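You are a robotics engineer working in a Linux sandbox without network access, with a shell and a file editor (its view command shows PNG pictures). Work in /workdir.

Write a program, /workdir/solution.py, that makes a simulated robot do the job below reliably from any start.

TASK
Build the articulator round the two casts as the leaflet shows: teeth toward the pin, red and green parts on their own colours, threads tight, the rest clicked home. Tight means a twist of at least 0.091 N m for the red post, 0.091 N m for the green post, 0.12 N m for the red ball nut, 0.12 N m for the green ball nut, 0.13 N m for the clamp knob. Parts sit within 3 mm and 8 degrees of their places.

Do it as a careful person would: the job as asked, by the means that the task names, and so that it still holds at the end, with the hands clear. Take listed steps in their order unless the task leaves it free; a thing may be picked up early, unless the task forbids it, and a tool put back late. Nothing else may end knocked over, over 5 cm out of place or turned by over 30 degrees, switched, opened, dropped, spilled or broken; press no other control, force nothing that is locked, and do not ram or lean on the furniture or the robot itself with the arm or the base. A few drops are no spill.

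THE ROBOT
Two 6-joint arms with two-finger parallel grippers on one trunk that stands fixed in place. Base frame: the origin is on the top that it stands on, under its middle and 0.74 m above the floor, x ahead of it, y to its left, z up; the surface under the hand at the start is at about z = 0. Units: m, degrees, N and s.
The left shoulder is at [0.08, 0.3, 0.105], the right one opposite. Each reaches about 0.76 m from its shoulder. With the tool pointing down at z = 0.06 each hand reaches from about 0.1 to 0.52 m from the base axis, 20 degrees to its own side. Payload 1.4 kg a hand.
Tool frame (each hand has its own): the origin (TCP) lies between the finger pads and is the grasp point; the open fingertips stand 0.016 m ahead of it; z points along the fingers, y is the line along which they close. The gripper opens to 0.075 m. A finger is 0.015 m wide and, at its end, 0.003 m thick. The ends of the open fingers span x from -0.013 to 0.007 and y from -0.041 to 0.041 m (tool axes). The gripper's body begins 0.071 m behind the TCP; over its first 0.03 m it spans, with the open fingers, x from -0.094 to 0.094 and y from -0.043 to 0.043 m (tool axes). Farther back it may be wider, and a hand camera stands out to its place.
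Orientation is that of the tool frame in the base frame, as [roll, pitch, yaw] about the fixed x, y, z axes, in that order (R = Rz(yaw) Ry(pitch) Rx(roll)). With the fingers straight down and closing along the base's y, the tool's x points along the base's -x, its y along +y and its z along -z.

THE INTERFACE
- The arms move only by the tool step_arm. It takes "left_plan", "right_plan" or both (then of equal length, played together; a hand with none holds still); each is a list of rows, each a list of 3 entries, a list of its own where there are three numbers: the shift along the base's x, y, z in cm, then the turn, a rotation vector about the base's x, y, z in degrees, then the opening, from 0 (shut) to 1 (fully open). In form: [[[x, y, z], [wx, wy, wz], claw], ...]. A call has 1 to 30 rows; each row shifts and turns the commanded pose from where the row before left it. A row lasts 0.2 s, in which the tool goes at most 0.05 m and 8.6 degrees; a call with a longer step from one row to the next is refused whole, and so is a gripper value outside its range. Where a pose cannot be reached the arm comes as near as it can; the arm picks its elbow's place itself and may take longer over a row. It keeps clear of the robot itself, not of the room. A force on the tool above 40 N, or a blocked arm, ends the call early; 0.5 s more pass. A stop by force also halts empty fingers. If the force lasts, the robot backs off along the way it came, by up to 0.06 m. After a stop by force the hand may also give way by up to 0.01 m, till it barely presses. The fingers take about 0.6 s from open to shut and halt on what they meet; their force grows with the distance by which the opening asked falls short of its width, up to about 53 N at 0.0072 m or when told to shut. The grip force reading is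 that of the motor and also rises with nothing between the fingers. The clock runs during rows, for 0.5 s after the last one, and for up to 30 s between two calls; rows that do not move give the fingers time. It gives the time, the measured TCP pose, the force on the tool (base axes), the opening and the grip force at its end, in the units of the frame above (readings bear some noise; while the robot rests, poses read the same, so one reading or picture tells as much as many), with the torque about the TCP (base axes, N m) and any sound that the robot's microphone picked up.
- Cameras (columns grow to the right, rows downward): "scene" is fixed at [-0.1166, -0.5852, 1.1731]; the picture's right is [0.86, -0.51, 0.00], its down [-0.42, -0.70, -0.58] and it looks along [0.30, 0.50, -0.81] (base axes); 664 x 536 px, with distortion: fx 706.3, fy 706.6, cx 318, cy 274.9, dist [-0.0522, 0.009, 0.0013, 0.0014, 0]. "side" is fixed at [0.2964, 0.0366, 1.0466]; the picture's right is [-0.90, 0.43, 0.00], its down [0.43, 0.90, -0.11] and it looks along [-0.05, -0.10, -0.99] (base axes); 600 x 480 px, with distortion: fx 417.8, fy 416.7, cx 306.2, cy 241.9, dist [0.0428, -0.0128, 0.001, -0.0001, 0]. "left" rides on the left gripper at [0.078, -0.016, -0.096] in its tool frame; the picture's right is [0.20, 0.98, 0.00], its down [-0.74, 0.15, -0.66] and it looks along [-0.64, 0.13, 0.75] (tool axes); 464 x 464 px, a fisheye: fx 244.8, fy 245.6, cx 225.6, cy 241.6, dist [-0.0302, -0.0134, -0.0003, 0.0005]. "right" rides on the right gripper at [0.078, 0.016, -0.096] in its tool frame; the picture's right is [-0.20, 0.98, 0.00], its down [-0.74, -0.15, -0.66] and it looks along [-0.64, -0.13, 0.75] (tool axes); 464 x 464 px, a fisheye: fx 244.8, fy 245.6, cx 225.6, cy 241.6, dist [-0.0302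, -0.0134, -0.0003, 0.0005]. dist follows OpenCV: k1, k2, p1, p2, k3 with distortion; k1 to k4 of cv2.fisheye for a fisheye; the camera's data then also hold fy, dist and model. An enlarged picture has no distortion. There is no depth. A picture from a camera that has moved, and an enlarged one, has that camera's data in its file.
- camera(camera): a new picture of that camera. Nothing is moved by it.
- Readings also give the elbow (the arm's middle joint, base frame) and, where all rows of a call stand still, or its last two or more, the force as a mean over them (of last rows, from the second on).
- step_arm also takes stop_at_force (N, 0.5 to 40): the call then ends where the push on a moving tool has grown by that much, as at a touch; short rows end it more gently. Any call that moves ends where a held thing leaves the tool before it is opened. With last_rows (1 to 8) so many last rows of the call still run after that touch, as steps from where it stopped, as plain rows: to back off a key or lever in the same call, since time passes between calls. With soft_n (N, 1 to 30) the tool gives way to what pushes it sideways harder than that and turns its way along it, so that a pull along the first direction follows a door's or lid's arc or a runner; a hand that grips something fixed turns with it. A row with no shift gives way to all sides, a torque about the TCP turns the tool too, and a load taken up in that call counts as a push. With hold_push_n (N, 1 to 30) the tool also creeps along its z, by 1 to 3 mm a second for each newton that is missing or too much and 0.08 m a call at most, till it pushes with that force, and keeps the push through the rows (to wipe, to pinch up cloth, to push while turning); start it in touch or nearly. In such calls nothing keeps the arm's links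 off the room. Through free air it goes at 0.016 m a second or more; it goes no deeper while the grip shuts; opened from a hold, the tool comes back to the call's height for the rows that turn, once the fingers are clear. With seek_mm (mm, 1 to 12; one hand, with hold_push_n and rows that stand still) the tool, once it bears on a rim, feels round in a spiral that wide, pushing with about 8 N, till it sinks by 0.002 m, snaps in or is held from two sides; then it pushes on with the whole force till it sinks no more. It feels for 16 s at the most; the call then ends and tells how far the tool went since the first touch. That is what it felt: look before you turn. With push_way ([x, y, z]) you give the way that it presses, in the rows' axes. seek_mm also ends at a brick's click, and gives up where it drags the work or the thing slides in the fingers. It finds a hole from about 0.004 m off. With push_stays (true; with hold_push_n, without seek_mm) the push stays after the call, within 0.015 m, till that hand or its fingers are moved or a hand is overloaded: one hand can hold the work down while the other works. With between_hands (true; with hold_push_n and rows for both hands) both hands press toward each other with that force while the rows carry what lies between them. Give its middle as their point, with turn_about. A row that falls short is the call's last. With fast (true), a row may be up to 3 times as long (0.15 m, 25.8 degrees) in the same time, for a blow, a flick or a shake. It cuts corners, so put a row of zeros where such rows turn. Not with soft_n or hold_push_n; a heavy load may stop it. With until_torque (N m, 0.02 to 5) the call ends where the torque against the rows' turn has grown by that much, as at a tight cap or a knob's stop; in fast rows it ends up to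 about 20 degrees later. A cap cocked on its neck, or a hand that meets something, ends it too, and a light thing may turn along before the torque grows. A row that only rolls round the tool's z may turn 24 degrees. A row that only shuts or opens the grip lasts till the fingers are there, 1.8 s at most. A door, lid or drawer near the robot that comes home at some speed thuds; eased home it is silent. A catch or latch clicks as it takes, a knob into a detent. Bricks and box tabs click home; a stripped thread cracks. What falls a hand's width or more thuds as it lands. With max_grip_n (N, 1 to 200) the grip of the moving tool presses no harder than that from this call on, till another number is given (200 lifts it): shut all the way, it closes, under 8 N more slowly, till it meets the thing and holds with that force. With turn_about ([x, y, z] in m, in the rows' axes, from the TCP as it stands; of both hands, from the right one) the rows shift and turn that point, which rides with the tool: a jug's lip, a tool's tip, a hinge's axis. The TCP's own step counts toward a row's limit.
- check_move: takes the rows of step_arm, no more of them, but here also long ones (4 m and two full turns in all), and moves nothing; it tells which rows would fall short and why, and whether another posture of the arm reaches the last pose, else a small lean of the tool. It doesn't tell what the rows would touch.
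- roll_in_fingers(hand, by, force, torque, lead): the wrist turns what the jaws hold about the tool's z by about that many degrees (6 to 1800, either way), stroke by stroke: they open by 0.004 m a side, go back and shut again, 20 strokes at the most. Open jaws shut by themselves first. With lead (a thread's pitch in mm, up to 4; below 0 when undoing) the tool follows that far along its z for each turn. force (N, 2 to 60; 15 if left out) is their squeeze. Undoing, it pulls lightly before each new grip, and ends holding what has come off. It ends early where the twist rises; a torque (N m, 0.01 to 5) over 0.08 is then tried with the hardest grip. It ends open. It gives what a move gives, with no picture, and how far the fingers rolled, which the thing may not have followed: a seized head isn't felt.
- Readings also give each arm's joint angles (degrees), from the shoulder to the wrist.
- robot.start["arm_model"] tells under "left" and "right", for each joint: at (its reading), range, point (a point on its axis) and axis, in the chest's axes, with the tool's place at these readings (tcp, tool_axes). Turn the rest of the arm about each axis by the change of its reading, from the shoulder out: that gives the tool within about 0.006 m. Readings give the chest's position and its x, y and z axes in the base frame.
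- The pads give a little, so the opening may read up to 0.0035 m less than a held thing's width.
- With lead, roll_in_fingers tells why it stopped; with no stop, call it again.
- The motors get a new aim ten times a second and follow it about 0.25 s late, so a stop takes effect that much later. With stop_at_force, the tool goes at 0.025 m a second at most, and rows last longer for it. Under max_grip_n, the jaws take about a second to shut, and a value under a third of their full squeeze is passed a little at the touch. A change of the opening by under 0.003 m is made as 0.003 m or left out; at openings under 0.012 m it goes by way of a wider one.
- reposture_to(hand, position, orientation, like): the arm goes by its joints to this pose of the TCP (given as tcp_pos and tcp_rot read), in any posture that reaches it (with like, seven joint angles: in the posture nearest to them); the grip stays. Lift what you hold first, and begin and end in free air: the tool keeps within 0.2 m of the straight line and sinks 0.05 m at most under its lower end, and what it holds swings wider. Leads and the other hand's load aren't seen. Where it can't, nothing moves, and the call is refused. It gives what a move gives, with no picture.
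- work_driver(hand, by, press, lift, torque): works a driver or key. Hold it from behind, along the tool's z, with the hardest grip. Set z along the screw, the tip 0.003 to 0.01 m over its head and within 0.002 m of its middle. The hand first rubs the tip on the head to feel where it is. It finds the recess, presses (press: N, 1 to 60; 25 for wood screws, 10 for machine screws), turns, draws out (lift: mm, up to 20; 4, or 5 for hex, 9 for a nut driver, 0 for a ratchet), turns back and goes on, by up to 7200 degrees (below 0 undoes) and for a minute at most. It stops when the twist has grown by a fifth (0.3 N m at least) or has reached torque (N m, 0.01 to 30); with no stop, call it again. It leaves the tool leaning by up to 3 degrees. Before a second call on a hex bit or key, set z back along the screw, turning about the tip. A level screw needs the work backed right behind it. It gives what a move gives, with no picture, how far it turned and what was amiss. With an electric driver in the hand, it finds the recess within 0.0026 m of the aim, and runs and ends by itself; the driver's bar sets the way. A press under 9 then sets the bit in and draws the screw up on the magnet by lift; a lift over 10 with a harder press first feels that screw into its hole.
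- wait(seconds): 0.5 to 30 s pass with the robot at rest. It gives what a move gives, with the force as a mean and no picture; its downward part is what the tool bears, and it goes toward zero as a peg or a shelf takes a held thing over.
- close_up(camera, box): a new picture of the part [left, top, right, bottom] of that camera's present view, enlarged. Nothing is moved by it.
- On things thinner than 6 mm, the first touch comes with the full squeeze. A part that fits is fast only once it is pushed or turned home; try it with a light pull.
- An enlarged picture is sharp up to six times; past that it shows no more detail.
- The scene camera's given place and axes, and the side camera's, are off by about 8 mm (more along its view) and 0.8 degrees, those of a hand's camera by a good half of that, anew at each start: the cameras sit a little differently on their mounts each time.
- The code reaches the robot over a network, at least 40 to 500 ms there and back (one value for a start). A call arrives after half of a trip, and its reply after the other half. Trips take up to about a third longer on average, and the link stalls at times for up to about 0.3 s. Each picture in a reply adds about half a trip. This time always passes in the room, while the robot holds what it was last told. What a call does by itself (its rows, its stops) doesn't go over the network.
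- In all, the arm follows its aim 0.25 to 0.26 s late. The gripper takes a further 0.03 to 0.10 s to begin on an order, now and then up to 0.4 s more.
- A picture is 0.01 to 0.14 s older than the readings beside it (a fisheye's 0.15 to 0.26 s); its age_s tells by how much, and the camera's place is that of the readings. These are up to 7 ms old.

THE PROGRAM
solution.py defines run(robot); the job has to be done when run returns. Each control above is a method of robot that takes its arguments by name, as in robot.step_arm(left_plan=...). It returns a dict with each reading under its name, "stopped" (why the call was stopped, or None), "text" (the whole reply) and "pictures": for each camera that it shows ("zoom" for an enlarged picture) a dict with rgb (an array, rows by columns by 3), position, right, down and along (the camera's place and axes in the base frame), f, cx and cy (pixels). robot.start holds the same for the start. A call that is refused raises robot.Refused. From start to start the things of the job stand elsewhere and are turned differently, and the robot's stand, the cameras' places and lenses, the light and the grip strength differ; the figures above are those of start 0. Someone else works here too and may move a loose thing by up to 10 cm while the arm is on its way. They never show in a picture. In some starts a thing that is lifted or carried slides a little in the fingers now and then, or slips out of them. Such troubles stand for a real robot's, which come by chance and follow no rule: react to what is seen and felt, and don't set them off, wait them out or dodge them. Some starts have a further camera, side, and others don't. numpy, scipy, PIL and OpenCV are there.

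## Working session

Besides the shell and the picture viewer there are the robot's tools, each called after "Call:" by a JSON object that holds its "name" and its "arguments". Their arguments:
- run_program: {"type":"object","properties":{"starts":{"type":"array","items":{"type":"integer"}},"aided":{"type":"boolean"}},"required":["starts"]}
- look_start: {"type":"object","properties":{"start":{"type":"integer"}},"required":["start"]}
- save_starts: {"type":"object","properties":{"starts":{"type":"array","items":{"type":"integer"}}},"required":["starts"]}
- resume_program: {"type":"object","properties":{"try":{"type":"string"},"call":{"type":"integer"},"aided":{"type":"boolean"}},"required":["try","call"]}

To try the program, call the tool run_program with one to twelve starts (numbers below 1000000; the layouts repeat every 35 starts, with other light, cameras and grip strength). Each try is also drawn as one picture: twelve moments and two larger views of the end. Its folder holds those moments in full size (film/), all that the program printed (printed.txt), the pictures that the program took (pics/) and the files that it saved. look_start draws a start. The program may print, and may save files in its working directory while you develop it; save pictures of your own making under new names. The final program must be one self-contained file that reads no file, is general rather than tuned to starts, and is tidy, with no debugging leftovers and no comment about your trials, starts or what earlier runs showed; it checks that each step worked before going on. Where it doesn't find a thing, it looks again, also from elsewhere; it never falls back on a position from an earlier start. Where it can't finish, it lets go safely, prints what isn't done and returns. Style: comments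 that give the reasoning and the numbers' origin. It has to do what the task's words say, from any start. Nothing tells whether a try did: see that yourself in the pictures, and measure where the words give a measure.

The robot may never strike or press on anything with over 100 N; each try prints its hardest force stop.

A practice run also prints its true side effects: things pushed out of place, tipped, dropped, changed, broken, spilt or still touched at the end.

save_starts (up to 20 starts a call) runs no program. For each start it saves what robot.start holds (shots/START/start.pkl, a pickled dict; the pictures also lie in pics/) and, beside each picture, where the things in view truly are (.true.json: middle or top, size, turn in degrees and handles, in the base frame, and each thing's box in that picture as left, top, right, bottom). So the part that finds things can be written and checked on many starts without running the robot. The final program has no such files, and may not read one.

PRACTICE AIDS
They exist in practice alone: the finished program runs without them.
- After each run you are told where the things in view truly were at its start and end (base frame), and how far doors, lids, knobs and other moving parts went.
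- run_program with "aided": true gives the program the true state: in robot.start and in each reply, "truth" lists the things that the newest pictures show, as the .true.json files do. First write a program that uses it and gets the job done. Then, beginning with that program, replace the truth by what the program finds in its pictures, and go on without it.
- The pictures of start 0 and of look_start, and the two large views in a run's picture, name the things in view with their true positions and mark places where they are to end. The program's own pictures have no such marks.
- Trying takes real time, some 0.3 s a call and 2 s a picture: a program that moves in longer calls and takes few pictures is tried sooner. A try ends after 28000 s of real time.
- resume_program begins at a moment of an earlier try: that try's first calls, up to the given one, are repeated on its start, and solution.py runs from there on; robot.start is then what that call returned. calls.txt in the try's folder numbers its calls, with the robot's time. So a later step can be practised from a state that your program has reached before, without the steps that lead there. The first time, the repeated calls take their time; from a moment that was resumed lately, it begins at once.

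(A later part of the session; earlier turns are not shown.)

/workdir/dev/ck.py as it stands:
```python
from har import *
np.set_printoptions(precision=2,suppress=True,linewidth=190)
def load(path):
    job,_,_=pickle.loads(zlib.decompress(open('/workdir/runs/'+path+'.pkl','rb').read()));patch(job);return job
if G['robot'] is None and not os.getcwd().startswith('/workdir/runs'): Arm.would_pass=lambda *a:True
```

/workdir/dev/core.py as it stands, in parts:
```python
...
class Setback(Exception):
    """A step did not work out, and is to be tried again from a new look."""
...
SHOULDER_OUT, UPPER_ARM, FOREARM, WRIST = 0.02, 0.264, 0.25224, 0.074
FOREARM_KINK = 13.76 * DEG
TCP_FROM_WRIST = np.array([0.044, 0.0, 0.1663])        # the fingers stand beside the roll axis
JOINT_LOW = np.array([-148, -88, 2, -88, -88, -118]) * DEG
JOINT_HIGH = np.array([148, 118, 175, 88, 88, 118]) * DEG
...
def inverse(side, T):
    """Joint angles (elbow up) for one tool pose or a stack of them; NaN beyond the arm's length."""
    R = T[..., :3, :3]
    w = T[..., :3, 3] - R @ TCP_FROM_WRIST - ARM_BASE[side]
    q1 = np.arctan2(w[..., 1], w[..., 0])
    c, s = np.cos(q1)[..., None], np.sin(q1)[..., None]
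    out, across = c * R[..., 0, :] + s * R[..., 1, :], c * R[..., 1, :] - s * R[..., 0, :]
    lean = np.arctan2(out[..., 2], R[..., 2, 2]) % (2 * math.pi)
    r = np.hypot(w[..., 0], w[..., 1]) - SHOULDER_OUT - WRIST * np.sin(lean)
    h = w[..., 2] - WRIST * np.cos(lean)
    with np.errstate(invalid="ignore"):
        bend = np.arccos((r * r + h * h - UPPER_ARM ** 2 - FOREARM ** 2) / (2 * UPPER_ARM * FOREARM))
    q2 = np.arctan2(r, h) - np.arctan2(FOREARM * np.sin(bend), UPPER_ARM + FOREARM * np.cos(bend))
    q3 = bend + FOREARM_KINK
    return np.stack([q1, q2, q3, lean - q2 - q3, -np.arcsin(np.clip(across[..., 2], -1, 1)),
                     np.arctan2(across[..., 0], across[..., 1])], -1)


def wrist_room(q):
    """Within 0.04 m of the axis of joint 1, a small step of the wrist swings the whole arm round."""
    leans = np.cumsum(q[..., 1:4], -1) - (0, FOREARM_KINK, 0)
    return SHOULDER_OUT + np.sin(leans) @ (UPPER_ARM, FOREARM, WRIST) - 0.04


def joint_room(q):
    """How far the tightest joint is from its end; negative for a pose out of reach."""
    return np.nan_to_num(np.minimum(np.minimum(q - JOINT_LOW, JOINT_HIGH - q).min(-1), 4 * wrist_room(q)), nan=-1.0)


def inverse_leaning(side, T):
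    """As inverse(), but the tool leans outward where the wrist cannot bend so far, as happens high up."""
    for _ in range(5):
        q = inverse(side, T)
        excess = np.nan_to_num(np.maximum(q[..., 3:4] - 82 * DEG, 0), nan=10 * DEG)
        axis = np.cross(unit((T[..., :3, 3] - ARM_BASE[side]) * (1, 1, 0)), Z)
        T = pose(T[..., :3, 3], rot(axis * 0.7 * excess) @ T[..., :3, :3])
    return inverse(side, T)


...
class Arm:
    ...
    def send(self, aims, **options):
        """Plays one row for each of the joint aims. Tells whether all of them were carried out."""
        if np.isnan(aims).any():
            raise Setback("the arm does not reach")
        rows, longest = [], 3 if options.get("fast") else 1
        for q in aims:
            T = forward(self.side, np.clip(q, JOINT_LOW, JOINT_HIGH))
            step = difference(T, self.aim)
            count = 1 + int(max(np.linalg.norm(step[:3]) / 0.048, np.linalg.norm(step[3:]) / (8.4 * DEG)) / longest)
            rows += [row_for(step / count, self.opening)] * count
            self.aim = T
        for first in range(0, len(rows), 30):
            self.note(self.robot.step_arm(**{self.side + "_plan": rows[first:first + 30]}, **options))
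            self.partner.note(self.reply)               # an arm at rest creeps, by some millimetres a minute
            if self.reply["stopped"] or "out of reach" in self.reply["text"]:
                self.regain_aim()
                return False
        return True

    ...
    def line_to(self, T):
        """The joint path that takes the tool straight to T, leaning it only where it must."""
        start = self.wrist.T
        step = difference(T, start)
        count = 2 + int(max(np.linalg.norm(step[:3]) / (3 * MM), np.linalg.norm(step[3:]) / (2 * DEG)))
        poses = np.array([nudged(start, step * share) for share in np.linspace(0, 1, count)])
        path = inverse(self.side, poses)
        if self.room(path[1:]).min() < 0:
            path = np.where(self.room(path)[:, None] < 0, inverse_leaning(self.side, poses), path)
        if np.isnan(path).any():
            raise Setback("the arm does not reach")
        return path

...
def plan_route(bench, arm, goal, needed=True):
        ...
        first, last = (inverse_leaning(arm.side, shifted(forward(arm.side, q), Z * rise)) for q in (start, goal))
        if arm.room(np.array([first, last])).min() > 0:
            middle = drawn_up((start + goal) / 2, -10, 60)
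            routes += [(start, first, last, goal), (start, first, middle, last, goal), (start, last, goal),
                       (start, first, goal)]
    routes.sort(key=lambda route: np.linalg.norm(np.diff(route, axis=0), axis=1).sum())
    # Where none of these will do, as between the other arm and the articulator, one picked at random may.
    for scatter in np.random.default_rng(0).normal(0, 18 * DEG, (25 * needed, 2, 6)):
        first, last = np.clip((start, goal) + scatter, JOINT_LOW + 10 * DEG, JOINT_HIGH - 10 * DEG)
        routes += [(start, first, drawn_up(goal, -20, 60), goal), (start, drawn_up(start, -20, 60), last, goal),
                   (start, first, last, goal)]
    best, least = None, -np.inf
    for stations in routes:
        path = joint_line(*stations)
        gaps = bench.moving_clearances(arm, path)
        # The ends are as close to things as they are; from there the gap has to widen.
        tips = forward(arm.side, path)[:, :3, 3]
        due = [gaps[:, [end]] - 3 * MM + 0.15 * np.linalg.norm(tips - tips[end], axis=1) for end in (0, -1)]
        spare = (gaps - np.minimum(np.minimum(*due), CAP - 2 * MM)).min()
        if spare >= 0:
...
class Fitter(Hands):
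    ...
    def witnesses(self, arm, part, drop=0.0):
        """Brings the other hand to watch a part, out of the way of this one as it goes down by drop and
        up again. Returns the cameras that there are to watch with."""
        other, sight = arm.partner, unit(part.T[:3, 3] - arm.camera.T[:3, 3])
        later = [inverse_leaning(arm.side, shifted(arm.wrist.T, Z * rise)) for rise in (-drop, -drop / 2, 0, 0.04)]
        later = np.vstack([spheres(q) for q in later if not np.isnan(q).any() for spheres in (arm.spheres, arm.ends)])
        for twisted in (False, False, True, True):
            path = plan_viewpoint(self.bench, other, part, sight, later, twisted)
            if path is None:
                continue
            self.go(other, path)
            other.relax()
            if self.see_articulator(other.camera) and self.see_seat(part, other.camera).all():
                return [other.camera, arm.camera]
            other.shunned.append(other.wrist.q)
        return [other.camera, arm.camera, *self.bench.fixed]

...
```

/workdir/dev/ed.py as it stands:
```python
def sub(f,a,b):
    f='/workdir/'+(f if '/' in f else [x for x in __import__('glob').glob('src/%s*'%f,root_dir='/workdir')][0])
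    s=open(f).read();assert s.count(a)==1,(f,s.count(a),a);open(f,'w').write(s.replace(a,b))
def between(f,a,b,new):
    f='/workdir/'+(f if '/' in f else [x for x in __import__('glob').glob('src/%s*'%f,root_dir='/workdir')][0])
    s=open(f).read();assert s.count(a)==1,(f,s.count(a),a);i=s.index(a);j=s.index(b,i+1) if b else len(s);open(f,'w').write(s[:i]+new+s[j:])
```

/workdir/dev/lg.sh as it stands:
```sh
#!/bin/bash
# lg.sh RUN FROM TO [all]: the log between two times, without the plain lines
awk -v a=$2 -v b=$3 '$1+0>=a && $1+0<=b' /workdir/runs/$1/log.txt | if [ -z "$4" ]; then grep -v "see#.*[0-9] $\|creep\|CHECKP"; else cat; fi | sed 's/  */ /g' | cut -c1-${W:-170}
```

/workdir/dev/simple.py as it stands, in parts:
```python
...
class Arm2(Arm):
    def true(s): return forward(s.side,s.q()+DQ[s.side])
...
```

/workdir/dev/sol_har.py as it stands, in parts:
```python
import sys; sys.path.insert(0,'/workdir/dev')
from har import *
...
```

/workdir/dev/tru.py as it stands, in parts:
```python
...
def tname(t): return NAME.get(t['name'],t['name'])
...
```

```bash
cd /workdir/dev; grep -n "isnan\|nan" ../src/*.py; python3 - <<'E'
import sys;sys.path.insert(0,'/workdir/dev')
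from ed import *
sub('20','''FOREARM_KINK = 13.76 * DEG
''','''FOREARM_KINK = 13.76 * DEG
STRETCHED = FOREARM_KINK + 20 * DEG                     # of joint 3: 16 mm short of a straight arm
''')
sub('20','''    """Joint angles (elbow up) for one tool pose or a stack of them; NaN beyond the arm's length."""''','''    """Joint angles (elbow up) for one tool pose or a stack of them; a straight arm for those beyond it."""''')
sub('20','''    with np.errstate(invalid="ignore"):
        bend = np.arccos((r * r + h * h - UPPER_ARM ** 2 - FOREARM ** 2) / (2 * UPPER_ARM * FOREARM))
''','''    bend = np.arccos(np.clip((r * r + h * h - UPPER_ARM ** 2 - FOREARM ** 2) / (2 * UPPER_ARM * FOREARM), -1, 1))
''')
sub('20','''    return np.nan_to_num(np.minimum(np.minimum(q - JOINT_LOW, JOINT_HIGH - q).min(-1), 4 * wrist_room(q)), nan=-1.0)
''','''    return np.min([np.minimum(q - JOINT_LOW, JOINT_HIGH - q).min(-1), 4 * wrist_room(q), q[..., 2] - STRETCHED], 0)
''')
sub('20','''    """As inverse(), but the tool leans outward where the wrist cannot bend so far, as happens high up."""''','''    """As inverse(), but the tool leans outward where the wrist cannot bend or the arm stretch so far."""''')
sub('20','''        excess = np.nan_to_num(np.maximum(q[..., 3:4] - 82 * DEG, 0), nan=10 * DEG)
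''','''        excess = np.maximum(np.maximum(q[..., 3:4] - 82 * DEG, 0.4 * (STRETCHED + 2 * DEG - q[..., 2:3])), 0)
''')
sub('50','''        if np.isnan(aims).any():
            raise Setback("the arm does not reach")
''','')
sub('50','''        if np.isnan(path).any():
            raise''','''        if path[-1, 2] < STRETCHED - 10 * DEG:
            raise''')
sub('74','''for q in later if not np.isnan(q).any() for spheres''','''for q in later for spheres''')
sub('66','''        first, last = np.clip((start, goal) + scatter, JOINT_LOW + 10 * DEG, JOINT_HIGH - 10 * DEG)
''','''        first, last = np.clip((start, goal) + scatter, JOINT_LOW + 10 * DEG, JOINT_HIGH - 10 * DEG)
        if min(first[2], last[2]) < STRETCHED:
            continue
''')
E
grep -n "inverse(" ../src/*.py | cut -c1-170; W=190 ./lg.sh 038_start63 100 2200 | grep -v "see#\|creep\|stroke" | tail -70
```

```text
../src/20_kin.py:71:    return np.nan_to_num(np.minimum(np.minimum(q - JOINT_LOW, JOINT_HIGH - q).min(-1), 4 * wrist_room(q)), nan=-1.0)
../src/20_kin.py:78:        excess = np.nan_to_num(np.maximum(q[..., 3:4] - 82 * DEG, 0), nan=10 * DEG)
../src/50_arm.py:88:        if np.isnan(aims).any():
../src/50_arm.py:180:        if np.isnan(path).any():
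../src/74_fit.py:95:        later = np.vstack([spheres(q) for q in later if not np.isnan(q).any() for spheres in (arm.spheres, arm.ends)])
../src/20_kin.py:46:def inverse(side, T):
../src/20_kin.py:75:    """As inverse(), but the tool leans outward where the wrist cannot bend or the arm stretch so far."""
../src/20_kin.py:77:        q = inverse(side, T)
../src/20_kin.py:81:    return inverse(side, T)
../src/50_arm.py:39:        self.wrist = Wrist(side, inverse(side, self.aim))
../src/50_arm.py:56:        self.belief.move_arm(self.wrist, inverse(self.side, read_pose(reply, self.side)))
../src/50_arm.py:126:        return inverse(self.side, self.aim) - self.wrist.reading
../src/50_arm.py:175:        path = inverse(self.side, poses)
../src/50_arm.py:233:        return self.send([inverse(self.side, self.aim)], **options)
../src/66_plan.py:38:    q = inverse(arm.side, tools[keep])
../src/66_plan.py:39:    room = np.minimum(arm.room(q), arm.room(inverse(arm.side, shifted(tools[keep], Z * lift))))
../src/74_fit.py:171:            if arm.clicks > clicks or not arm.send([(aim + inverse(arm.side, arm.aim)) / 2, aim, aim]):
../src/74_fit.py:215:        path = inverse(arm.side, tools)
../src/74_fit.py:241:        middle = np.abs(inverse(arm.side, tools[:max(1, len(tools) - 8)])[:, 5] + FIRM_STROKE / 2).argmin()
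../src/74_fit.py:249:            path = inverse(arm.side, shifted(tool(slice(None)), Z * 4.5 * MM))
 770.7 travel = right p[322.5 -400.5 277.6] F[3.9 -2.8 4.9] Mz-0.05 w30.4
 774.8 travel = right p[271.1 -605.4 271.4] F[-4.1 6.2 -8.8] Mz0.01 w30.4
 774.8 admit right cross bar 0.63 at [305.7 -767.4 9.9]
 774.8 plan cross bar NONE 0.0s
 774.8 give_way [302.3 -768.9 10.0]
 774.8 plan cross bar NONE 0.0s
 774.8 give_way [302.3 -768.9 10.0]
 774.8 plan cross bar NONE 0.0s
 774.8 give_way [302.3 -768.9 10.0]
 774.8 plan cross bar NONE 0.0s
 774.8 SETBACK cross bar, attempt 3: no hand can take the cross bar
 774.8 clear_hands 
 779.9 find cross bar
 782.4 travel = right p[229.7 -628.9 272.8] F[-5.6 6.5 -8.9] Mz0.04 w30.4
 782.4 admit right cross bar 0.49 at [342.9 -835.3 4.2]
 782.4 admit scene cross bar 0.41 at [352.5 -647.0 4.1]
 786.3 travel = right p[328.3 -544.5 278.7] F[-1.2 -1.1 0.7] Mz-0.04 w30.4
 786.3 admit right cross bar 0.56 at [422.7 -620.0 3.9]
 786.3 plan cross bar NONE 0.0s
 786.3 give_way [422.8 -619.7 0.0]
 786.3 plan cross bar NONE 0.0s
 786.3 give_way [422.8 -619.7 0.0]
 786.3 plan cross bar NONE 0.0s
 786.3 give_way [422.8 -619.7 0.0]
 786.3 plan cross bar NONE 0.0s
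 786.3 SETBACK cross bar, attempt 4: no hand can take the cross bar
 786.3 clear_hands 
 792.0 find cross bar
 796.3 travel = right p[340.9 -543.6 267.8] F[-2.0 0.1 -2.4] Mz-0.05 w30.4
 796.3 admit right cross bar 0.38 at [320.0 -712.8 3.9]
 796.3 admit scene cross bar 0.41 at [352.3 -652.7 4.2]
 796.3 admit scene cross bar 0.46 at [352.8 -639.3 4.0]
 798.5 travel = right p[329.8 -544.0 274.5] F[6.1 -3.9 6.8] Mz-0.01 w30.4
 798.5 admit right cross bar 0.48 at [421.5 -628.8 4.0]
 801.4 travel = right p[374.5 -497.9 275.0] F[-5.7 2.5 -6.3] Mz-0.11 w30.4
 804.4 travel = right p[319.9 -400.1 278.0] F[3.0 -2.4 2.8] Mz0.01 w30.4
 808.3 travel = right p[183.7 -538.8 278.4] F[2.6 -0.2 1.6] Mz-0.05 w30.4
 811.6 travel = right p[338.9 -544.3 272.1] F[-4.8 3.8 -7.9] Mz-0.05 w30.4
 811.6 admit scene cross bar 0.54 at [325.9 -673.6 9.9]
 811.6 plan cross bar NONE 0.0s
 811.6 give_way [331.0 -675.2 9.9]
 811.6 plan cross bar NONE 0.0s
 811.6 give_way [331.0 -675.2 9.9]
 811.6 plan cross bar NONE 0.0s
 811.6 give_way [331.0 -675.2 9.9]
 811.6 plan cross bar NONE 0.0s
 811.6 SETBACK cross bar, attempt 5: no hand can take the cross bar
 811.6 clear_hands 
 818.4 find cross bar
 821.2 travel = right p[277.3 -601.7 269.8] F[-5.4 5.9 -8.2] Mz0.03 w30.4
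 821.2 admit right cross bar 0.39 at [383.2 -666.3 4.0]
 821.2 admit scene cross bar 0.41 at [352.5 -655.7 4.0]
 824.1 travel = right p[326.6 -539.6 271.8] F[5.1 -5.3 6.9] Mz0.00 w30.4
 824.1 admit right cross bar 0.44 at [334.9 -703.0 4.0]
 827.3 travel = right p[183.9 -538.2 278.4] F[4.3 -4.2 5.3] Mz-0.07 w30.4
 831.0 travel = right p[375.6 -496.6 272.0] F[-6.8 3.5 -9.1] Mz-0.09 w30.4
 831.0 admit right cross bar 0.44 at [424.2 -631.2 3.9]
 834.1 travel = right p[321.4 -401.8 279.4] F[4.1 -2.6 5.8] Mz-0.03 w30.4
 837.7 travel = right p[279.3 -603.1 273.7] F[-3.9 7.7 -8.2] Mz0.06 w30.4
 837.7 plan cross bar NONE 0.0s
 837.7 give_way [424.9 -630.3 -0.0]
 837.7 plan cross bar NONE 0.0s
 837.7 give_way [424.9 -630.3 -0.0]
 837.7 plan cross bar NONE 0.0s
 837.7 give_way [424.9 -630.3 -0.0]
 837.7 plan cross bar NONE 0.0s
 837.7 SETBACK cross bar, attempt 6: no hand can take the cross bar
 837.7 FAIL Traceback (most recent call last):
 837.7 clear_hands 
 843.0 END cpu 81 rss 258
```

```bash
cd /workdir/dev; W=420 ./lg.sh 038_start63 0 772 | grep -v "see#\|creep\|stroke\|close_in\|see_seat\|sink\|set_grip" | grep -i "survey\|cross bar\|=====\|give\|ball nut" | head -50; cat ../src/60_find* ../src/64_bench*
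```

```text
 11.0 admit side cross bar 0.72 at [473.1 -168.1 3.9]
 11.0 admit side green ball nut 0.55 at [460.8 -195.0 12.0]
 11.0 admit side red ball nut 0.48 at [501.4 -269.7 8.5]
 11.0 admit side red ball nut 0.56 at [502.9 -268.2 8.8]
 99.9 admit right cross bar 0.55 at [438.0 -621.9 3.9]
 107.5 admit right cross bar 0.54 at [439.6 -642.5 4.0]
 144.3 SURVEY off [1.1 -0.5 0.5] rack 0.71; lower frame 0.59; upper frame 0.78; cross bar 0.51 WRONG; lower cast 0.47; upper cast 0.62; orange plate 0.74; black plate 0.75; guide pin 0.61; red post 0.77; green post 0.70; support pin 0.69; red ball nut 0.61; green ball nut 0.54; pin table 0.66; clamp knob 0.75; joint cap 0.66; joint cap 0.70
 144.3 ===== red post
 434.1 ===== green post
 720.9 ===== cross bar
 720.9 plan cross bar NONE 0.0s
 720.9 give_way [421.3 -653.4 0.1]
 720.9 plan cross bar NONE 0.0s
 720.9 give_way [421.3 -653.4 0.1]
 720.9 plan cross bar NONE 0.0s
 720.9 give_way [421.3 -653.4 0.1]
 720.9 plan cross bar NONE 0.0s
 720.9 SETBACK cross bar, attempt 1: no hand can take the cross bar
 730.0 find cross bar
 733.2 admit right cross bar 0.45 at [332.9 -706.4 4.0]
 748.2 admit scene cross bar 0.56 at [340.8 -702.8 9.9]
 748.2 plan cross bar NONE 0.0s
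 748.2 give_way [355.8 -726.7 9.9]
 748.2 plan cross bar NONE 0.0s
 748.2 give_way [355.8 -726.7 9.9]
 748.2 plan cross bar NONE 0.0s
 748.2 give_way [355.8 -726.7 9.9]
 748.2 plan cross bar NONE 0.0s
 748.2 SETBACK cross bar, attempt 2: no hand can take the cross bar
 754.2 find cross bar
 757.0 admit right cross bar 0.44 at [420.9 -625.8 4.0]
 757.0 admit scene cross bar 0.46 at [353.6 -646.7 4.1]
 760.7 admit right cross bar 0.43 at [333.9 -714.8 4.0]
core.Setback: the cross bar could not be fitted


# ======================================================================================
# Finding parts. A picture is redrawn as if the camera looked straight down, so that a part looks
# much the same wherever it lies, and the edges of each way that it can lie are slid over it.
# ======================================================================================

PLAN_SCALE = 0.7 * MM                                   # per pixel on the bench


def from_above(view, centre, half):
    """The square round a point of the bench, as the same eye would see it looking straight down."""
    eye, size = view.T[:3, 3], round(2 * half / PLAN_SCALE)
    camera = Node(inv(view.T) @ pose(eye, TOOL_DOWN), view.camera)
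    focal = eye[2] / PLAN_SCALE
    middle = size / 2 - ((centre - eye) @ TOOL_DOWN)[:2] / PLAN_SCALE
    grid = np.stack(np.meshgrid(np.arange(size), np.arange(size)), -1)
    ground = eye + np.dstack([(grid - middle) / focal, np.ones((size, size))]) @ TOOL_DOWN * eye[2]
    source = view.project(ground.reshape(-1, 3)).reshape(size, size, 2)
    above = View(sample(view.image, source[..., 0], source[..., 1]), focal, middle, camera, 1.0, blur=0.4)
    coarse = ground[::6, ::6]
    seen = view.unblocked(coarse.reshape(-1, 3)).reshape(coarse.shape[:2]) & (coarse[..., 0] > BENCH_EDGE)
    above.valid = view.shows(source) & (cv2.resize(seen.astype(np.uint8), (size, size)) > 0)
    return above


def silhouette(project, bodies, shape, margin):
    """The pixels of a picture of that shape which bodies cover, grown by a margin."""
    mask = np.zeros(shape, np.uint8)
    for body in bodies:
        T = body.T
        for corners in body.shape.corners:
            cv2.fillConvexPoly(mask, cv2.convexHull(project(apply(T, corners)).round().astype(np.int32)), 1)
    return cv2.dilate(mask, np.ones((2 * margin + 1, 2 * margin + 1))) > 0


def colour_match(view, body, others):
    """How well the faces of a body, away from their edges, have the colours that they should."""
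    corners = view.project(apply(body.T, body.shape.hull))
    low, high = corners.min(0).clip(0, view.size - 9), corners.max(0).clip(9, view.size)
    step = max(1.5, math.sqrt(np.prod(high - low)) / 24)
    u, v = np.meshgrid(np.arange(low[0], high[0], step), np.arange(low[1], high[1], step))
    _, colours, numbers = first_hit([body, *others], view.T[:3, 3], view.rays(np.c_[u.ravel(), v.ravel()]))
    colours = np.where(numbers == 0, colours, NONE).reshape(u.shape)
    total = weight = 0.0
    for colour in set(colours.ravel().tolist()) - {NONE, ANY}:
        inside = ndimage.binary_erosion(colours == colour)
        if inside.sum() > 3:                            # small faces count for more than their area
            total += math.sqrt(inside.sum()) * sample(view.face_likeness(colour), u, v)[inside].mean()
            weight += math.sqrt(inside.sum())
    return total / weight if weight else 0.0


def suggestions(above, part, rests, free):
    """Poses of a part that suit a picture from above, the best first. Its middle is sought only where
    the free pixels hold enough of its colour, or of edges if it is as grey as the bench."""
    shape, found = part.shape, []
    shrink = 2 if shape.radius < 0.055 else 4
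    content = above.plain_edges() if part.colour in (WHITE, STEEL) else above.face_likeness(part.colour)
    size = round(min(1.5 * shape.radius, 0.035) / PLAN_SCALE) | 1
    likely = (cv2.blur(content * free, (size, size)) > 0.07) & above.valid
    places = np.argwhere(likely[::shrink, ::shrink])[:, ::-1]
    for up in rests if len(places) else ():
        upright = abs(up[2]) > 0.999
        turn = 2 * math.pi / (part.spins if upright else 1)
        # Its rim turns by no more than the edge maps forgive, which is two of their pixels either way.
        count = 1 if upright and part.spins == ROUND else round(turn * shape.radius / (4.5 * shrink * PLAN_SCALE))
        # Over a window this wide, parallax moves its top against its foot by no more than that either.
        window = min(0.25, 6 * shrink * PLAN_SCALE * above.T[2, 3] / np.ptp(shape.hull @ up))
        windows = (places - places.min(0)) * shrink * PLAN_SCALE // window
        for number in np.unique(windows, axis=0):
            here = places[(windows == number).all(1)]
            middle = (here.min(0) + here.max(0)) // 2
            for T in part.resting(up, np.arange(count) * turn / count):
                mark = apply(T, shape.middle_of(part.colour))
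                body = Body(shape, shifted(T, above.on_level(middle * shrink, mark[2]) - mark))
                scores = Edges(above, body, [body], 3.0 * shrink, everywhere=True).slide(here - middle, shrink)
                for _ in range(2):
                    best = here[scores.argmax()]
                    found.append((scores.max(), shifted(T, above.on_level(best * shrink, mark[2]) - mark)))
                    scores[np.abs(here - best).max(1) * shrink * PLAN_SCALE < 0.015] = 0
    found.sort(key=lambda item: -item[0])
    kept = []                                           # no more than three tries at one place
    for score, T in found:
        middle = apply(T, shape.middle)
        if score > max(0.3, 0.6 * found[0][0]) and sum(np.linalg.norm(middle - other) < 0.015 for other in kept) < 3:
            kept.append(middle)
            yield T


def lies_flat(T):
    return np.abs(T[2, :3]).max() > 0.99


def free_spread(T, place, height):
    """Standard deviations for a part that rests on something. One that leans may lean more or less."""
    return [place, place, height] + [(0.5 if lies_flat(T) else 9) * DEG] * 2 + [8 * DEG]


def lowest_of(part, T):
    return apply(T, part.shape.hull)[:, 2].min()


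def slid_to(view, part, T, level):
    """The pose that looks the same in a view, but rests on a surface at that level."""
    sight = view.T[:3, 3] - apply(T, part.shape.middle)
    return shifted(T, sight / sight[2] * (level - lowest_of(part, T)))


def look_alikes(view, part):
    """The poses that a part's present one is mistaken for from afar: turned about, or either side up."""
    middle = apply(part.T, part.shape.middle)
    turns = yaw_of(part.T) + np.array([0, math.pi][:1 + (part.spins == 1)])
    poses = [T for up in part.rests if abs(up[2]) > 0.999 and up @ part.T[2, :3] < 0.99 for T in part.resting(up, turns)]
    if part.spins == 1 or part.T[2, 2] ** 2 < 0.99:
        poses.append(pose(rotation=rot(Z * math.pi)) @ part.T)
    return [slid_to(view, part, shifted(T, middle - apply(T, part.shape.middle)), lowest_of(part, part.T)) for T in poses]


def mark_shown(view, part, T, others):
    """How well the edges of a part's mark show: 0.4 or more where it is, and under 0.15 where it is not."""
    if part.mark is None:
        return 0.25
    body = Body(part.shape, T)
    edges = Edges(view, body, [body, *others], 2.0)
    near = np.linalg.norm(edges.points / MM - part.mark[:3], axis=1) < part.mark[3]
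    if near.sum() < 6:
        return 0.25
    edges.measure(3)
    return edges.misses(2.0)[2][near].mean()


def trial(view, part, T, others):
    """Fits a part by itself, from a pose. Returns a score from 0 to 1, and the pose."""
    belief, body = Belief(), Body(part.shape, T)
    belief.add(body, free_spread(T, 2 * MM, 4 * MM))
    (found, count), = fit(belief, view, [body], others, reach=8, slide=False)
    if found < 0.25 * count:
        return 0.0, T
    whole = Edges(view, body, [body], everywhere=True, blocked=False).due.sum()
    score = found / (0.6 * count + 0.4 * whole + 4) * colour_match(view, body, others)
    if part.spins == ROUND and part.mark:               # a disc that is seen edge on looks like any stripe
        score *= 0.6 + 0.4 * ramp(abs(unit(view.T[:3, 3] - T[:3, 3]) @ body.T[:3, 2]), 0.1, 0.35)
    return score, slid_to(view, part, body.T, lowest_of(part, T))


# ======================================================================================
# The bench: all that is known of the parts, kept up to date by looking.
# ======================================================================================

LIKELY, SURE = 0.33, 0.5                                # true parts score 0.5 to 0.85, look-alikes under 0.4
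FOUND = 0.36                                            # the share of its edges that shows a part to be there
TILE = 0.12                                             # half the side of a square that one picture covers
TILES = [np.array([x, y, 0]) for x in (0.045, 0.215, 0.385, 0.53) for y in np.linspace(-0.595, 0.595, 8)]
SELF_GAP, SHYNESS = 3 * MM, 15 * MM                     # the extra room left to the robot: at least, and if possible
CAP = 0.02                                              # clearances beyond this are of no interest


def square_around(half):
    return at_height(square_of(1)[[0, 2, 6, 8]] * half, 0)


class Bench:
    def __init__(self, robot):
        self.robot, self.belief, self.room = robot, Belief(), Room()
        self.arms = [Arm(robot, self.belief, side) for side in SIDES]
        self.arms[0].partner, self.arms[1].partner = self.arms[::-1]
        self.fixed = [Camera(robot, self.belief, name) for name in robot.start["pictures"] if name not in SIDES]
        self.parts = kit()
        self.frame, self.rack = self.parts[0], Part("rack", rack(), WOOD, (0, 0, 0))
        # Big parts are sought first, since they calibrate the camera and carry or hide small ones.
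        self.things = sorted(self.parts + [self.rack], key=lambda part: (part.small, -part.shape.radius))

    def located(self, but=()):
        return [part for part in self.things if (self.frame if part.home else part).score >= LIKELY and part not in but]

    def missing(self):
        return [part for part in self.things if part.score < SURE and not part.home]

    def bodies(self, but=()):
        return self.located(but) + [body for arm in self.arms for body in arm.fingers]

    def assembly(self, but=()):
        return [part for part in self.parts if part.home and part not in but]

    def blockers(self, camera):
        """The spheres of the robot that may stand in a camera's way. Fingers have shapes of their own."""
        return np.vstack([STAND_SPHERES, PLATE_SPHERES] + [
            placed(arm.wrist.T, PALM_SPHERES) if camera is arm.camera else arm.spheres(arm.wrist.q) for arm in self.arms])

    def look(self, camera, points, margin=0.0):
        view = camera.look(points, margin)
        if view is not None:
            view.blockers = self.blockers(camera)
        return view

    def glimpse(self, camera):
        rgb = self.robot.camera(camera=camera.name)["pictures"][camera.name]["rgb"]
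        self.room.glimpse(camera, rgb, np.vstack([self.blockers(camera)] + [
            placed(arm.wrist.T, finger_spheres(arm.width)) for arm in self.arms]))

    def observe(self, view, group, least=FOUND, **options):
        """Fits a group of bodies to a view, and believes the result if enough of their edges is found.
        Returns the share found, or None where too little of them is in view to tell."""
        found, count = fit(self.belief, view, group, self.bodies(), **options).sum(0)
        share = found / max(count, 1) * (self.belief.surprise() < 5)
        if count >= 14 and share >= least:
            self.belief.accept()
        else:
            self.belief.reject()
        return share if count >= 14 else None

    def admit(self, view, part, T, score):
        """Takes a pose for a part that was found in a view, and forgets any other."""
        for twin in self.located([part]):
            if twin.name == part.name and np.linalg.norm(twin.T[:3, 3] - T[:3, 3]) < 0.02:
                return
        part.cramped *= np.linalg.norm((T - part.T)[:3, 3]) < 0.02
        part.parent, part.value, part.score = None, T, score
        self.belief.add(part, free_spread(T, 0.1, 2 * MM if part.small else 0.5 * MM))
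        self.observe(view, [part], least=0.1, reach=5, slide=False)

    def reconsider(self, camera, part):
        """Takes a near look at a part that might be lying another way than it seemed to."""
        view = (part.mark or part.small) and self.look(camera, apply(part.T, part.shape.hull), 0.012)
        if view:
            others = self.bodies([part])
            ways = [part.T] + (look_alikes(view, part) if part.mark else []) + self.leanings(view, part, part.T)
            trials = [trial(view, part, T, others) for T in ways]
            worth = [score and score + mark_shown(view, part, T, others) for score, T in trials]
            if max(worth) > max(worth[0] + 0.1, 0.25 + LIKELY):
                self.admit(view, part, trials[np.argmax(worth)][1], max(part.score, trials[np.argmax(worth)][0]))

    def turn_rack(self):
        """Its board looks the same either way round; the red post tells which end is which."""
        middle = self.rack.shape.middle
        turned = self.rack.T @ pose(middle, rot(Z * math.pi)) @ pose(-middle)
        if self.parts[1].score >= LIKELY and np.linalg.norm((turned - self.parts[1].T)[:2, 3]) < 0.02:
            self.rack.value = turned

    def recheck(self, view):
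        """Fits the parts that a view should show, and doubts the loose ones that it does not."""
        shown = [part for part in self.located() if part.parent in (None, self.frame) and
                 view.shows(view.project(apply(part.T, part.shape.hull))).mean() > (0.9 if part.small else 0.5)]
        # All together they place the camera more surely than any one of them does.
        sure = [part for part in shown if part.score >= SURE or part.home]
        if sure and (self.observe(view, sure, least=0.5, rounds=2) or 1) < 0.5 and len(sure) > 2:
            self.doubt_camera(view.camera)
            self.observe(view, sure, least=0.5, rounds=2)
        for part in shown:
            if not part.home:
                self.belief.loosen(part, [1.5 * MM, 1.5 * MM, 0, 0, 0, 1 * DEG])
                share = self.observe(view, [part])
                if share is not None:
                    part.score += 0.4 * (share * colour_match(view, part, self.bodies([part])) - part.score)

    def doubt_camera(self, camera):
        """For when pictures disagree with what was believed: a wrong fit may have misled the filter."""
        if camera.wrist is None:
            self.belief.loosen(camera.mount, np.repeat([4 * MM, 0.4 * DEG], 3))
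        else:
            self.belief.loosen(camera.wrist, 0.5 * Wrist.SPREAD)

    def search(self, view, centre, parts, thorough=False):
        """Looks for parts in the square round a point of the bench."""
        above = from_above(view, centre, TILE)
        for part in parts:
            grey = part.colour in (WHITE, STEEL)
            alike = [other for other in self.located([part]) if other.score >= SURE and not thorough
                     and (grey or part.colour in other.shape.colours)]
            free = above.valid & ~silhouette(above.project, alike, above.valid.shape, 3)
            poses = suggestions(above, part, part.rests if thorough else part.rests[:part.usual], free)
            for T in itertools.islice(poses, 10 if thorough else 5):
                ways = [self.lifted_clear(view, part, T), *self.leanings(view, part, T)]
                score, T = max((trial(view, part, way, self.bodies([part])) for way in ways), key=lambda tried: tried[0])
                score *= 0.85 ** sum(np.linalg.norm(dud - T[:3, 3]) < 0.02 for dud in part.duds)
                if score > max(part.score + 0.03, LIKELY) and not self.room.on_leaflet(T):
                    self.admit(view, part, T, score)
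                if part.score > 0.62:
                    break

    def lifted_clear(self, view, part, T):
        """A small part that seems to lie within a big one really lies on it, nearer to the eye."""
        middle = apply(T, part.shape.middle)
        slant = (view.T[:3, 3] - middle) / (view.T[2, 3] - middle[2])
        carriers = [other for other in self.located([part]) if not other.small]
        for rise in (0.016, 0.013, 0.010, 0.008) if part.small else ():
            level = self.level_under(middle + slant * rise, carriers, rise + 0.003)
            if abs(level - rise) < 1.4 * MM:
                return slid_to(view, part, T, level)
        return T

    def leanings(self, view, part, T):
        """Or it has one end on the bench and leans on the edge of the big one."""
        points, middle = apply(T, part.shape.spheres[:, :3]), apply(T, part.shape.middle)
        for other in self.located([part]) if part.shape.radius < 0.025 and lowest_of(part, T) < 2 * MM else ():
            inside = other.shape.distance(apply(inv(other.T), points)) < 0
            if not other.small and 0.03 < inside.mean() < 0.6:
                axis = unit(np.cross(points[inside].mean(0) - middle, Z))
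                return [slid_to(view, part, pose(middle, rot(axis * 24 * DEG)) @ shifted(T, -middle), 0.0)]
        return []

    @staticmethod
    def level_under(point, bodies, height):
        """The height of the first surface that lies under a point, from that height down."""
        return max(0.0, height - first_hit(bodies, np.r_[point[:2], height], -Z[None])[0][0])

    def allow_for_nudge(self, part):
        """Whatever stands loose may have been pushed a little since it was last seen."""
        self.belief.loosen(part, [3 * MM, 3 * MM, 0, 0, 0, 2 * DEG])

    def rest_on_support(self, part):
        """A part that seems to end just above or below a surface rests on it."""
        corners = apply(part.T, part.shape.hull)
        lowest = corners[corners[:, 2].argmin()]
        gap = self.level_under(lowest, self.located([part]), lowest[2] + 4 * MM) - lowest[2]
        if abs(gap) < 3.5 * MM:
            self.belief.state(part, lowest, Z, gap, 0.5 * MM)

    def touching(self, part, shift, reach):
        """The loose parts that come within reach of a part when they are shifted, the nearest first."""
        gaps = [(part.shape.distance(apply(inv(part.T) @ shifted(other.T, shift), other.shape.spheres[:, :3])).min(), other)
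                for other in self.located([part]) if other.parent is None and other.grips is not None
                and (reach or other.small and not part.small)]
        return [other for gap, other in sorted(gaps, key=lambda item: item[0]) if gap < reach]

    def settle(self, part, height=0.0):
        """Takes a part to sit on the articulator, at that height over its seat."""
        part.parent, part.value = self.frame, shifted(part.seat, Z * height)
        play = 0.7 * MM if part.loose else 0.2 * MM
        self.belief.add(part, [play, play, 0.3 * MM + abs(height) / 3, 0.2 * DEG, 0.2 * DEG, play / 0.04])

    def start_afresh(self):
        """Pictures from one place err alike, so they must not add up to a false certainty."""
        self.belief.loosen(self.frame, [1 * MM, 1 * MM, 0, 0, 0, 0.7 * DEG])
        for part in self.assembly([self.frame]):
            self.settle(part)

    def clearance(self, spheres, but=()):
        """The least distance from each list of spheres to the bench and all on it, up to CAP."""
        flat = spheres.reshape(-1, 4)
        points, radii = flat[:, :3], flat[:, 3]
        gaps = np.minimum(self.room.distance(points) - radii, CAP)
        for body in dict.fromkeys(self.located(but) + self.assembly(but)):
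            T, shape = body.T, body.shape
            near = np.flatnonzero(((points - apply(T, shape.middle)) ** 2).sum(1) < (shape.radius + radii + CAP) ** 2)
            local = apply(inv(T), points[near])
            outside = np.linalg.norm(np.maximum(np.maximum(shape.low - local, local - shape.high), 0), axis=1)
            close = outside < radii[near] + CAP
            near = near[close]
            if len(near):
                gaps[near] = np.minimum(gaps[near], np.maximum(shape.distance(local[close]), outside[close] - 1e-9) - radii[near])
        return gaps.reshape(spheres.shape[:-1]).min(-1)

    @staticmethod
    def robot_besides(arm, q):
        """The spheres of the stand, and of the other arm in a posture, whose place is less sure."""
        return np.vstack([KEEP_OUT, np.vstack([arm.partner.spheres(q), arm.partner.ends(q)[::4]]) + (0, 0, 0, 0.01)])

    def arm_clearances(self, arm, q, ends, robot, but):
        """For a stack of postures, and the spheres of the fingers in tool axes: how far the hand and the
        links are from all things, and how far they and the fingers are from the robot. The robot goes by
        its readings when it refuses a pose, so it must keep clear of itself by these too."""
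        gaps = []
        for angles in (q - arm.wrist.value[:6], q):
            tools, links = forward(arm.side, angles), link_spheres(arm.side, angles)
            hand, tips = placed(tools, hand_spheres(arm.side)), placed(tools, ends[..., ::3, :])
            outer = np.concatenate([hand, links[:, 4:]], 1)
            gaps += [gap_between(outer, robot), gap_between(tips, robot)]
        # By check_move, the camera may come 10 mm nearer to its own upper arm than the spheres say.
        palm, camera = np.split(hand, [len(PALM_SPHERES)], 1)
        for spheres, own in ((palm, links[:, :9]), (camera - (0, 0, 0, 0.01), links[:, :9]), (tips, links[:, :7])):
            gaps.append((np.linalg.norm(spheres[:, :, None, :3] - own[:, None, :, :3], axis=3)
                         - spheres[:, :, None, 3] - own[:, None, :, 3]).min((1, 2)))
        return self.clearance(outer, but), np.min(gaps, 0)

    def moving_clearances(self, arm, q):
        """For a stack of postures: how far an arm and its load are from all things, and how far from
        where the robot might stop them for its own sake, or has done so."""
        robot = self.robot_besides(arm, arm.partner.wrist.q)
        things, robot = self.arm_clearances(arm, q, arm.own_ends(), robot, [arm.load])
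        return np.array([np.min([things, robot - SELF_GAP, self.clearance(arm.ends(q), [arm.load]), wrist_room(q)], 0),
                         np.minimum(robot - SHYNESS, 0.1 * (arm.from_shunned(q) - 8 * DEG)).clip(None, CAP)])
```

View /workdir/runs/038_start63/pics/000_scene.png

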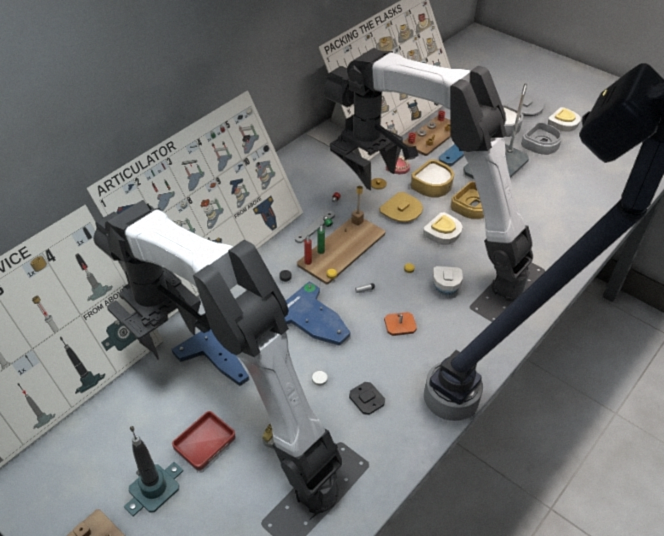

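```bash
cd /workdir/dev; cat ../src/62_room*; python3 - <<'E'
from ck import *
job=load('038_start63/ck_01');r=job.bench.room
print(r.foot[::8])
import glob,json
P=[]
for f in glob.glob('/workdir/shots/*/**/*.true.json',recursive=True):
    d=json.load(open(f)); d=d if isinstance(d,list) else d.get('things',d)
    for t in d:
        if tname(t) in [p.name for p in job.bench.things]: P.append((tname(t),*t['centre'][:2]))
import collections
for n in sorted(set(p[0] for p in P)):
    a=np.array([p[1:] for p in P if p[0]==n]); print(n,len(a),a.min(0),a.max(0),np.hypot(*a.T).max().round(3))
E
```

```text
# ======================================================================================
# What else is on the bench. Nothing is known of it but that it is not bare bench: wherever a camera
# sees bare bench, the line of sight is empty, and the rest of the room counts as taken.
# ======================================================================================

BENCH_EDGE = -0.05                                      # the bench begins just behind the arms' plates
TALLEST = 0.16                                          # of the other tools on it, by the scene pictures


def wide_parts(mask, area):
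    """The faces of things are smooth too, but they are small and their edges cut them off."""
    mask = cv2.morphologyEx(mask, cv2.MORPH_OPEN, np.ones((3, 3)))
    _, labels, stats, _ = cv2.connectedComponentsWithStats(mask, connectivity=4)
    return mask * (stats[labels, cv2.CC_STAT_AREA] > area)


class Room:
    CELL, LEVEL, TOP = 4 * MM, 8 * MM, 0.4
    LOW, HIGH = np.array([-0.2, -0.95]), np.array([0.9, 0.95])

    def __init__(self):
        self.shape = tuple(((self.HIGH - self.LOW) / self.CELL).round().astype(int))
        self.grid = (np.dstack(np.indices(self.shape)) + 0.5) * self.CELL + self.LOW
        self.levels = np.arange(0, self.TOP, self.LEVEL)
        self.glimpses, self.heights, self.taken, self.field = [], np.zeros(self.shape), np.zeros(self.shape, bool), None
        self.yields = np.zeros(self.shape, np.uint8)    # how often each cell has been made to give way
        self.foot = np.full(self.shape[1], np.inf)      # of the leaflets: its x for each cell along y

    def cells(self, points):
        return (points[..., :2] - self.LOW) / self.CELL - 0.5

    def glimpse(self, camera, rgb, blockers):
        """Keeps the smooth grey pixels of a whole picture, till the cameras are calibrated."""
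        image = cv2.GaussianBlur(rgb.astype(np.float32) / np.float32(camera.neutral), (0, 0), 1.0)
        grey = image.mean(2)
        slope = cv2.magnitude(cv2.Sobel(image, -1, 1, 0), cv2.Sobel(image, -1, 0, 1)).max(2) / 8 / (grey + 25)
        bare = (slope < 0.02) & (np.ptp(image, axis=2) < 0.16 * (grey + 15)) & (grey > 0.2 * np.percentile(grey, 80))
        reading = camera.wrist and camera.wrist.reading
        self.glimpses.append((camera, reading, bare.astype(np.uint8), blockers))

    def bare_ground(self, glimpse, bodies):
        """The eye of a glimpse, the cells in its view, and those where it saw bench or a known body."""
        camera, reading, bare, blockers = glimpse
        T = camera.mount.value
        if reading is not None:
            T = forward(camera.name, reading + camera.wrist.error(reading)) @ T
        eye = T[:3, 3]
        local = apply(inv(T), at_height(self.grid.reshape(-1, 2), 0)).reshape(*self.shape, 3)
        pixels = camera.pixels(local[..., :2] / np.maximum(local[..., 2:], 1e-3)).astype(np.float32)

        def shadow(points):
            return self.cells(eye + (points - eye) * eye[2] / np.maximum(eye[2] - points[:, 2:], 0.02))[:, ::-1]
        shown = (local[..., 2] > 0.3 * np.linalg.norm(local, axis=2)) & ((pixels > 0) & (pixels < camera.size)).all(2)
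        shown = shown.astype(np.uint8)
        for sphere in blockers[blockers[:, 2] + blockers[:, 3] < eye[2]]:
            rim = sphere[:3] + at_height(circle(sphere[3], 8), 0) @ swing(Z, unit(sphere[:3] - eye)).T
            cv2.fillConvexPoly(shown, cv2.convexHull(shadow(rim).round().astype(np.int32)), 0)
        seen = shown & (cv2.remap(bare, pixels, None, cv2.INTER_NEAREST) | silhouette(shadow, bodies, self.shape, 2))
        return eye, shown, wide_parts(seen, 0.02 / self.CELL ** 2)

    def carve(self, bodies):
        """Works out how high things may stand in each cell."""
        grounds = [self.bare_ground(glimpse, bodies) for glimpse in self.glimpses]
        shown, seen = (sum(ground[k].astype(float) for ground in grounds) for k in (1, 2))
        # The blank parts of a leaflet look like bench too, but in another place from each eye.
        x, y = np.moveaxis(self.grid, -1, 0)
        floor = wide_parts(np.uint8(seen >= np.maximum((0.3 + 0.22 * ramp(x, 0.36, 0.42)) * shown, 1)), 0.1 / self.CELL ** 2)
        votes = np.zeros((len(self.levels),) + self.shape, np.uint8)
        for eye, _, bare in grounds:
            for level, z in enumerate(self.levels[self.levels < 0.85 * eye[2]]):
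                scale = 1 - z / eye[2]
                shrinking = np.c_[scale * np.eye(2), (1 - scale) * self.cells(eye)[::-1]]
                votes[level] += cv2.warpAffine(bare & floor, shrinking, self.shape[::-1], flags=cv2.INTER_NEAREST)
        empty = votes >= 2
        heights = np.where(empty.any(0), self.levels[empty.argmax(0)], self.TOP)
        # No line of sight passes over the leaflets at the back, behind whose foot no bench shows for
        # 0.12 m. They lean away by 30 degrees or so, and are far wider than any gap in that foot.
        hidden = np.array([floor[row - 1] & ~floor[row:row + 30].any(0) for row in range(len(x))]) & (x > 0.37)
        self.foot = ndimage.grey_opening(np.where(hidden.any(0), x[hidden.argmax(0), 0], 0.6), 20)
        heights = np.where(x > self.foot - 0.01, np.maximum(2 * (x - self.foot - self.CELL), 0), np.minimum(heights, TALLEST))
        # Slivers are the shadows of known parts, and the robot's own stand has a shape of its own.
        self.taken = cv2.morphologyEx(np.uint8(heights > 0), cv2.MORPH_OPEN, np.ones((3, 3))) > 0
        stand = (x < 0) | (np.hypot(x, y) < 0.09) | (x < 0.125) & (np.abs(np.abs(y) - 0.3) < 0.125)
        self.heights = np.where(x < 0.125, np.minimum(heights, 0.03), heights) * (self.taken & ~stand)
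        self.forget(bodies)

    def on_leaflet(self, T):
        """What seems to lie there is only a picture of a part."""
        return T[0, 3] > 0.04 + np.interp(T[1, 3], self.grid[0, :, 1], self.foot)

    def outline(self, bodies, margin):
        return silhouette(lambda points: self.cells(points)[:, ::-1], bodies, self.shape, margin)

    def forget(self, parts):
        """Takes known parts and their shadows off the map, and works out the distances from the rest."""
        known = self.outline(parts, 1) & (self.heights < 0.07) | self.outline(parts, 3) & (self.heights < 0.02)
        self.heights[known], self.taken[known] = 0, False
        flat = np.array([cv2.distanceTransform((self.heights <= z).astype(np.uint8), cv2.DIST_L2, 5) for z in self.levels])
        squares = (np.minimum(flat, 25) * self.CELL) ** 2
        for level in range(len(flat) - 1, 0, -1):
            for drop in range(2, min(level, 12) + 1):
                np.minimum(squares[level], squares[level - drop] + ((drop - 1) * self.LEVEL) ** 2, out=squares[level])
            np.minimum(squares[level], squares[level - 1], out=squares[level])
        self.field = np.sqrt(squares).astype(np.float16)

    def give_way(self, point):
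        """Blur and shadows make things seem up to 20 mm bigger, and a cluster of low ones seems tall.
        This takes 8 mm off those near a point, and off the tall ones."""
        near = (np.linalg.norm(self.grid - point[:2], axis=2) < 0.2) & (self.yields < 3)
        self.yields += near
        self.heights[near] = ndimage.grey_erosion(self.heights, 5)[near]
        self.heights[(self.heights > 0.85 * TALLEST) & (self.grid[..., 0] < self.foot)] -= self.LEVEL
        self.forget([])

    def distance(self, points):
        if self.field is None:
            return points[..., 2]
        cells = self.cells(points).round().astype(int).clip(0, np.subtract(self.shape, 1))
        level = (points[..., 2] / self.LEVEL).round().astype(int).clip(0, len(self.field) - 1)
        return np.minimum(points[..., 2], self.field[level, cells[..., 0], cells[..., 1]])
[0.6  0.6  0.6  0.6  0.6  0.6  0.6  0.6  0.6  0.6  0.6  0.6  0.6  0.6  0.6  0.51 0.52 0.67 0.68 0.68 0.68 0.64 0.59 0.54 0.52 0.51 0.51 0.51 0.51 0.51 0.51 0.51 0.51 0.51 0.51 0.51 0.51
 0.51 0.48 0.48 0.47 0.47 0.47 0.47 0.47 0.47 0.47 0.47 0.47 0.47 0.47 0.5  0.53 0.57 0.6  0.68 0.7  0.72 0.75 0.75]
black plate 140 [ 0.05 -0.14] [0.39 0.5 ] 0.595
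clamp knob 140 [ 0.11 -0.56] [0.5  0.29] 0.748
cross bar 140 [ 0.39 -0.33] [0.49 0.28] 0.566
green ball nut 140 [ 0.16 -0.59] [0.5  0.31] 0.63
green post 140 [ 0.33 -0.44] [0.45 0.07] 0.614
guide pin 140 [ 0.34 -0.56] [ 0.42 -0.05] 0.705
joint cap 280 [ 0.06 -0.61] [0.57 0.2 ] 0.77
lower cast 140 [-0.01 -0.16] [0.35 0.47] 0.505
lower frame 140 [ 0.18 -0.27] [0.34 0.24] 0.411
orange plate 140 [ 0.03 -0.46] [0.41 0.14] 0.499
pin table 140 [ 0.06 -0.61] [0.58 0.41] 0.83
red ball nut 140 [ 0.17 -0.38] [0.51 0.21] 0.592
red post 140 [ 0.33 -0.4 ] [0.46 0.12] 0.586
upper cast 140 [ 0.06 -0.51] [0.57 0.09] 0.639
upper frame 140 [ 0.3  -0.12] [0.43 0.45] 0.596
```

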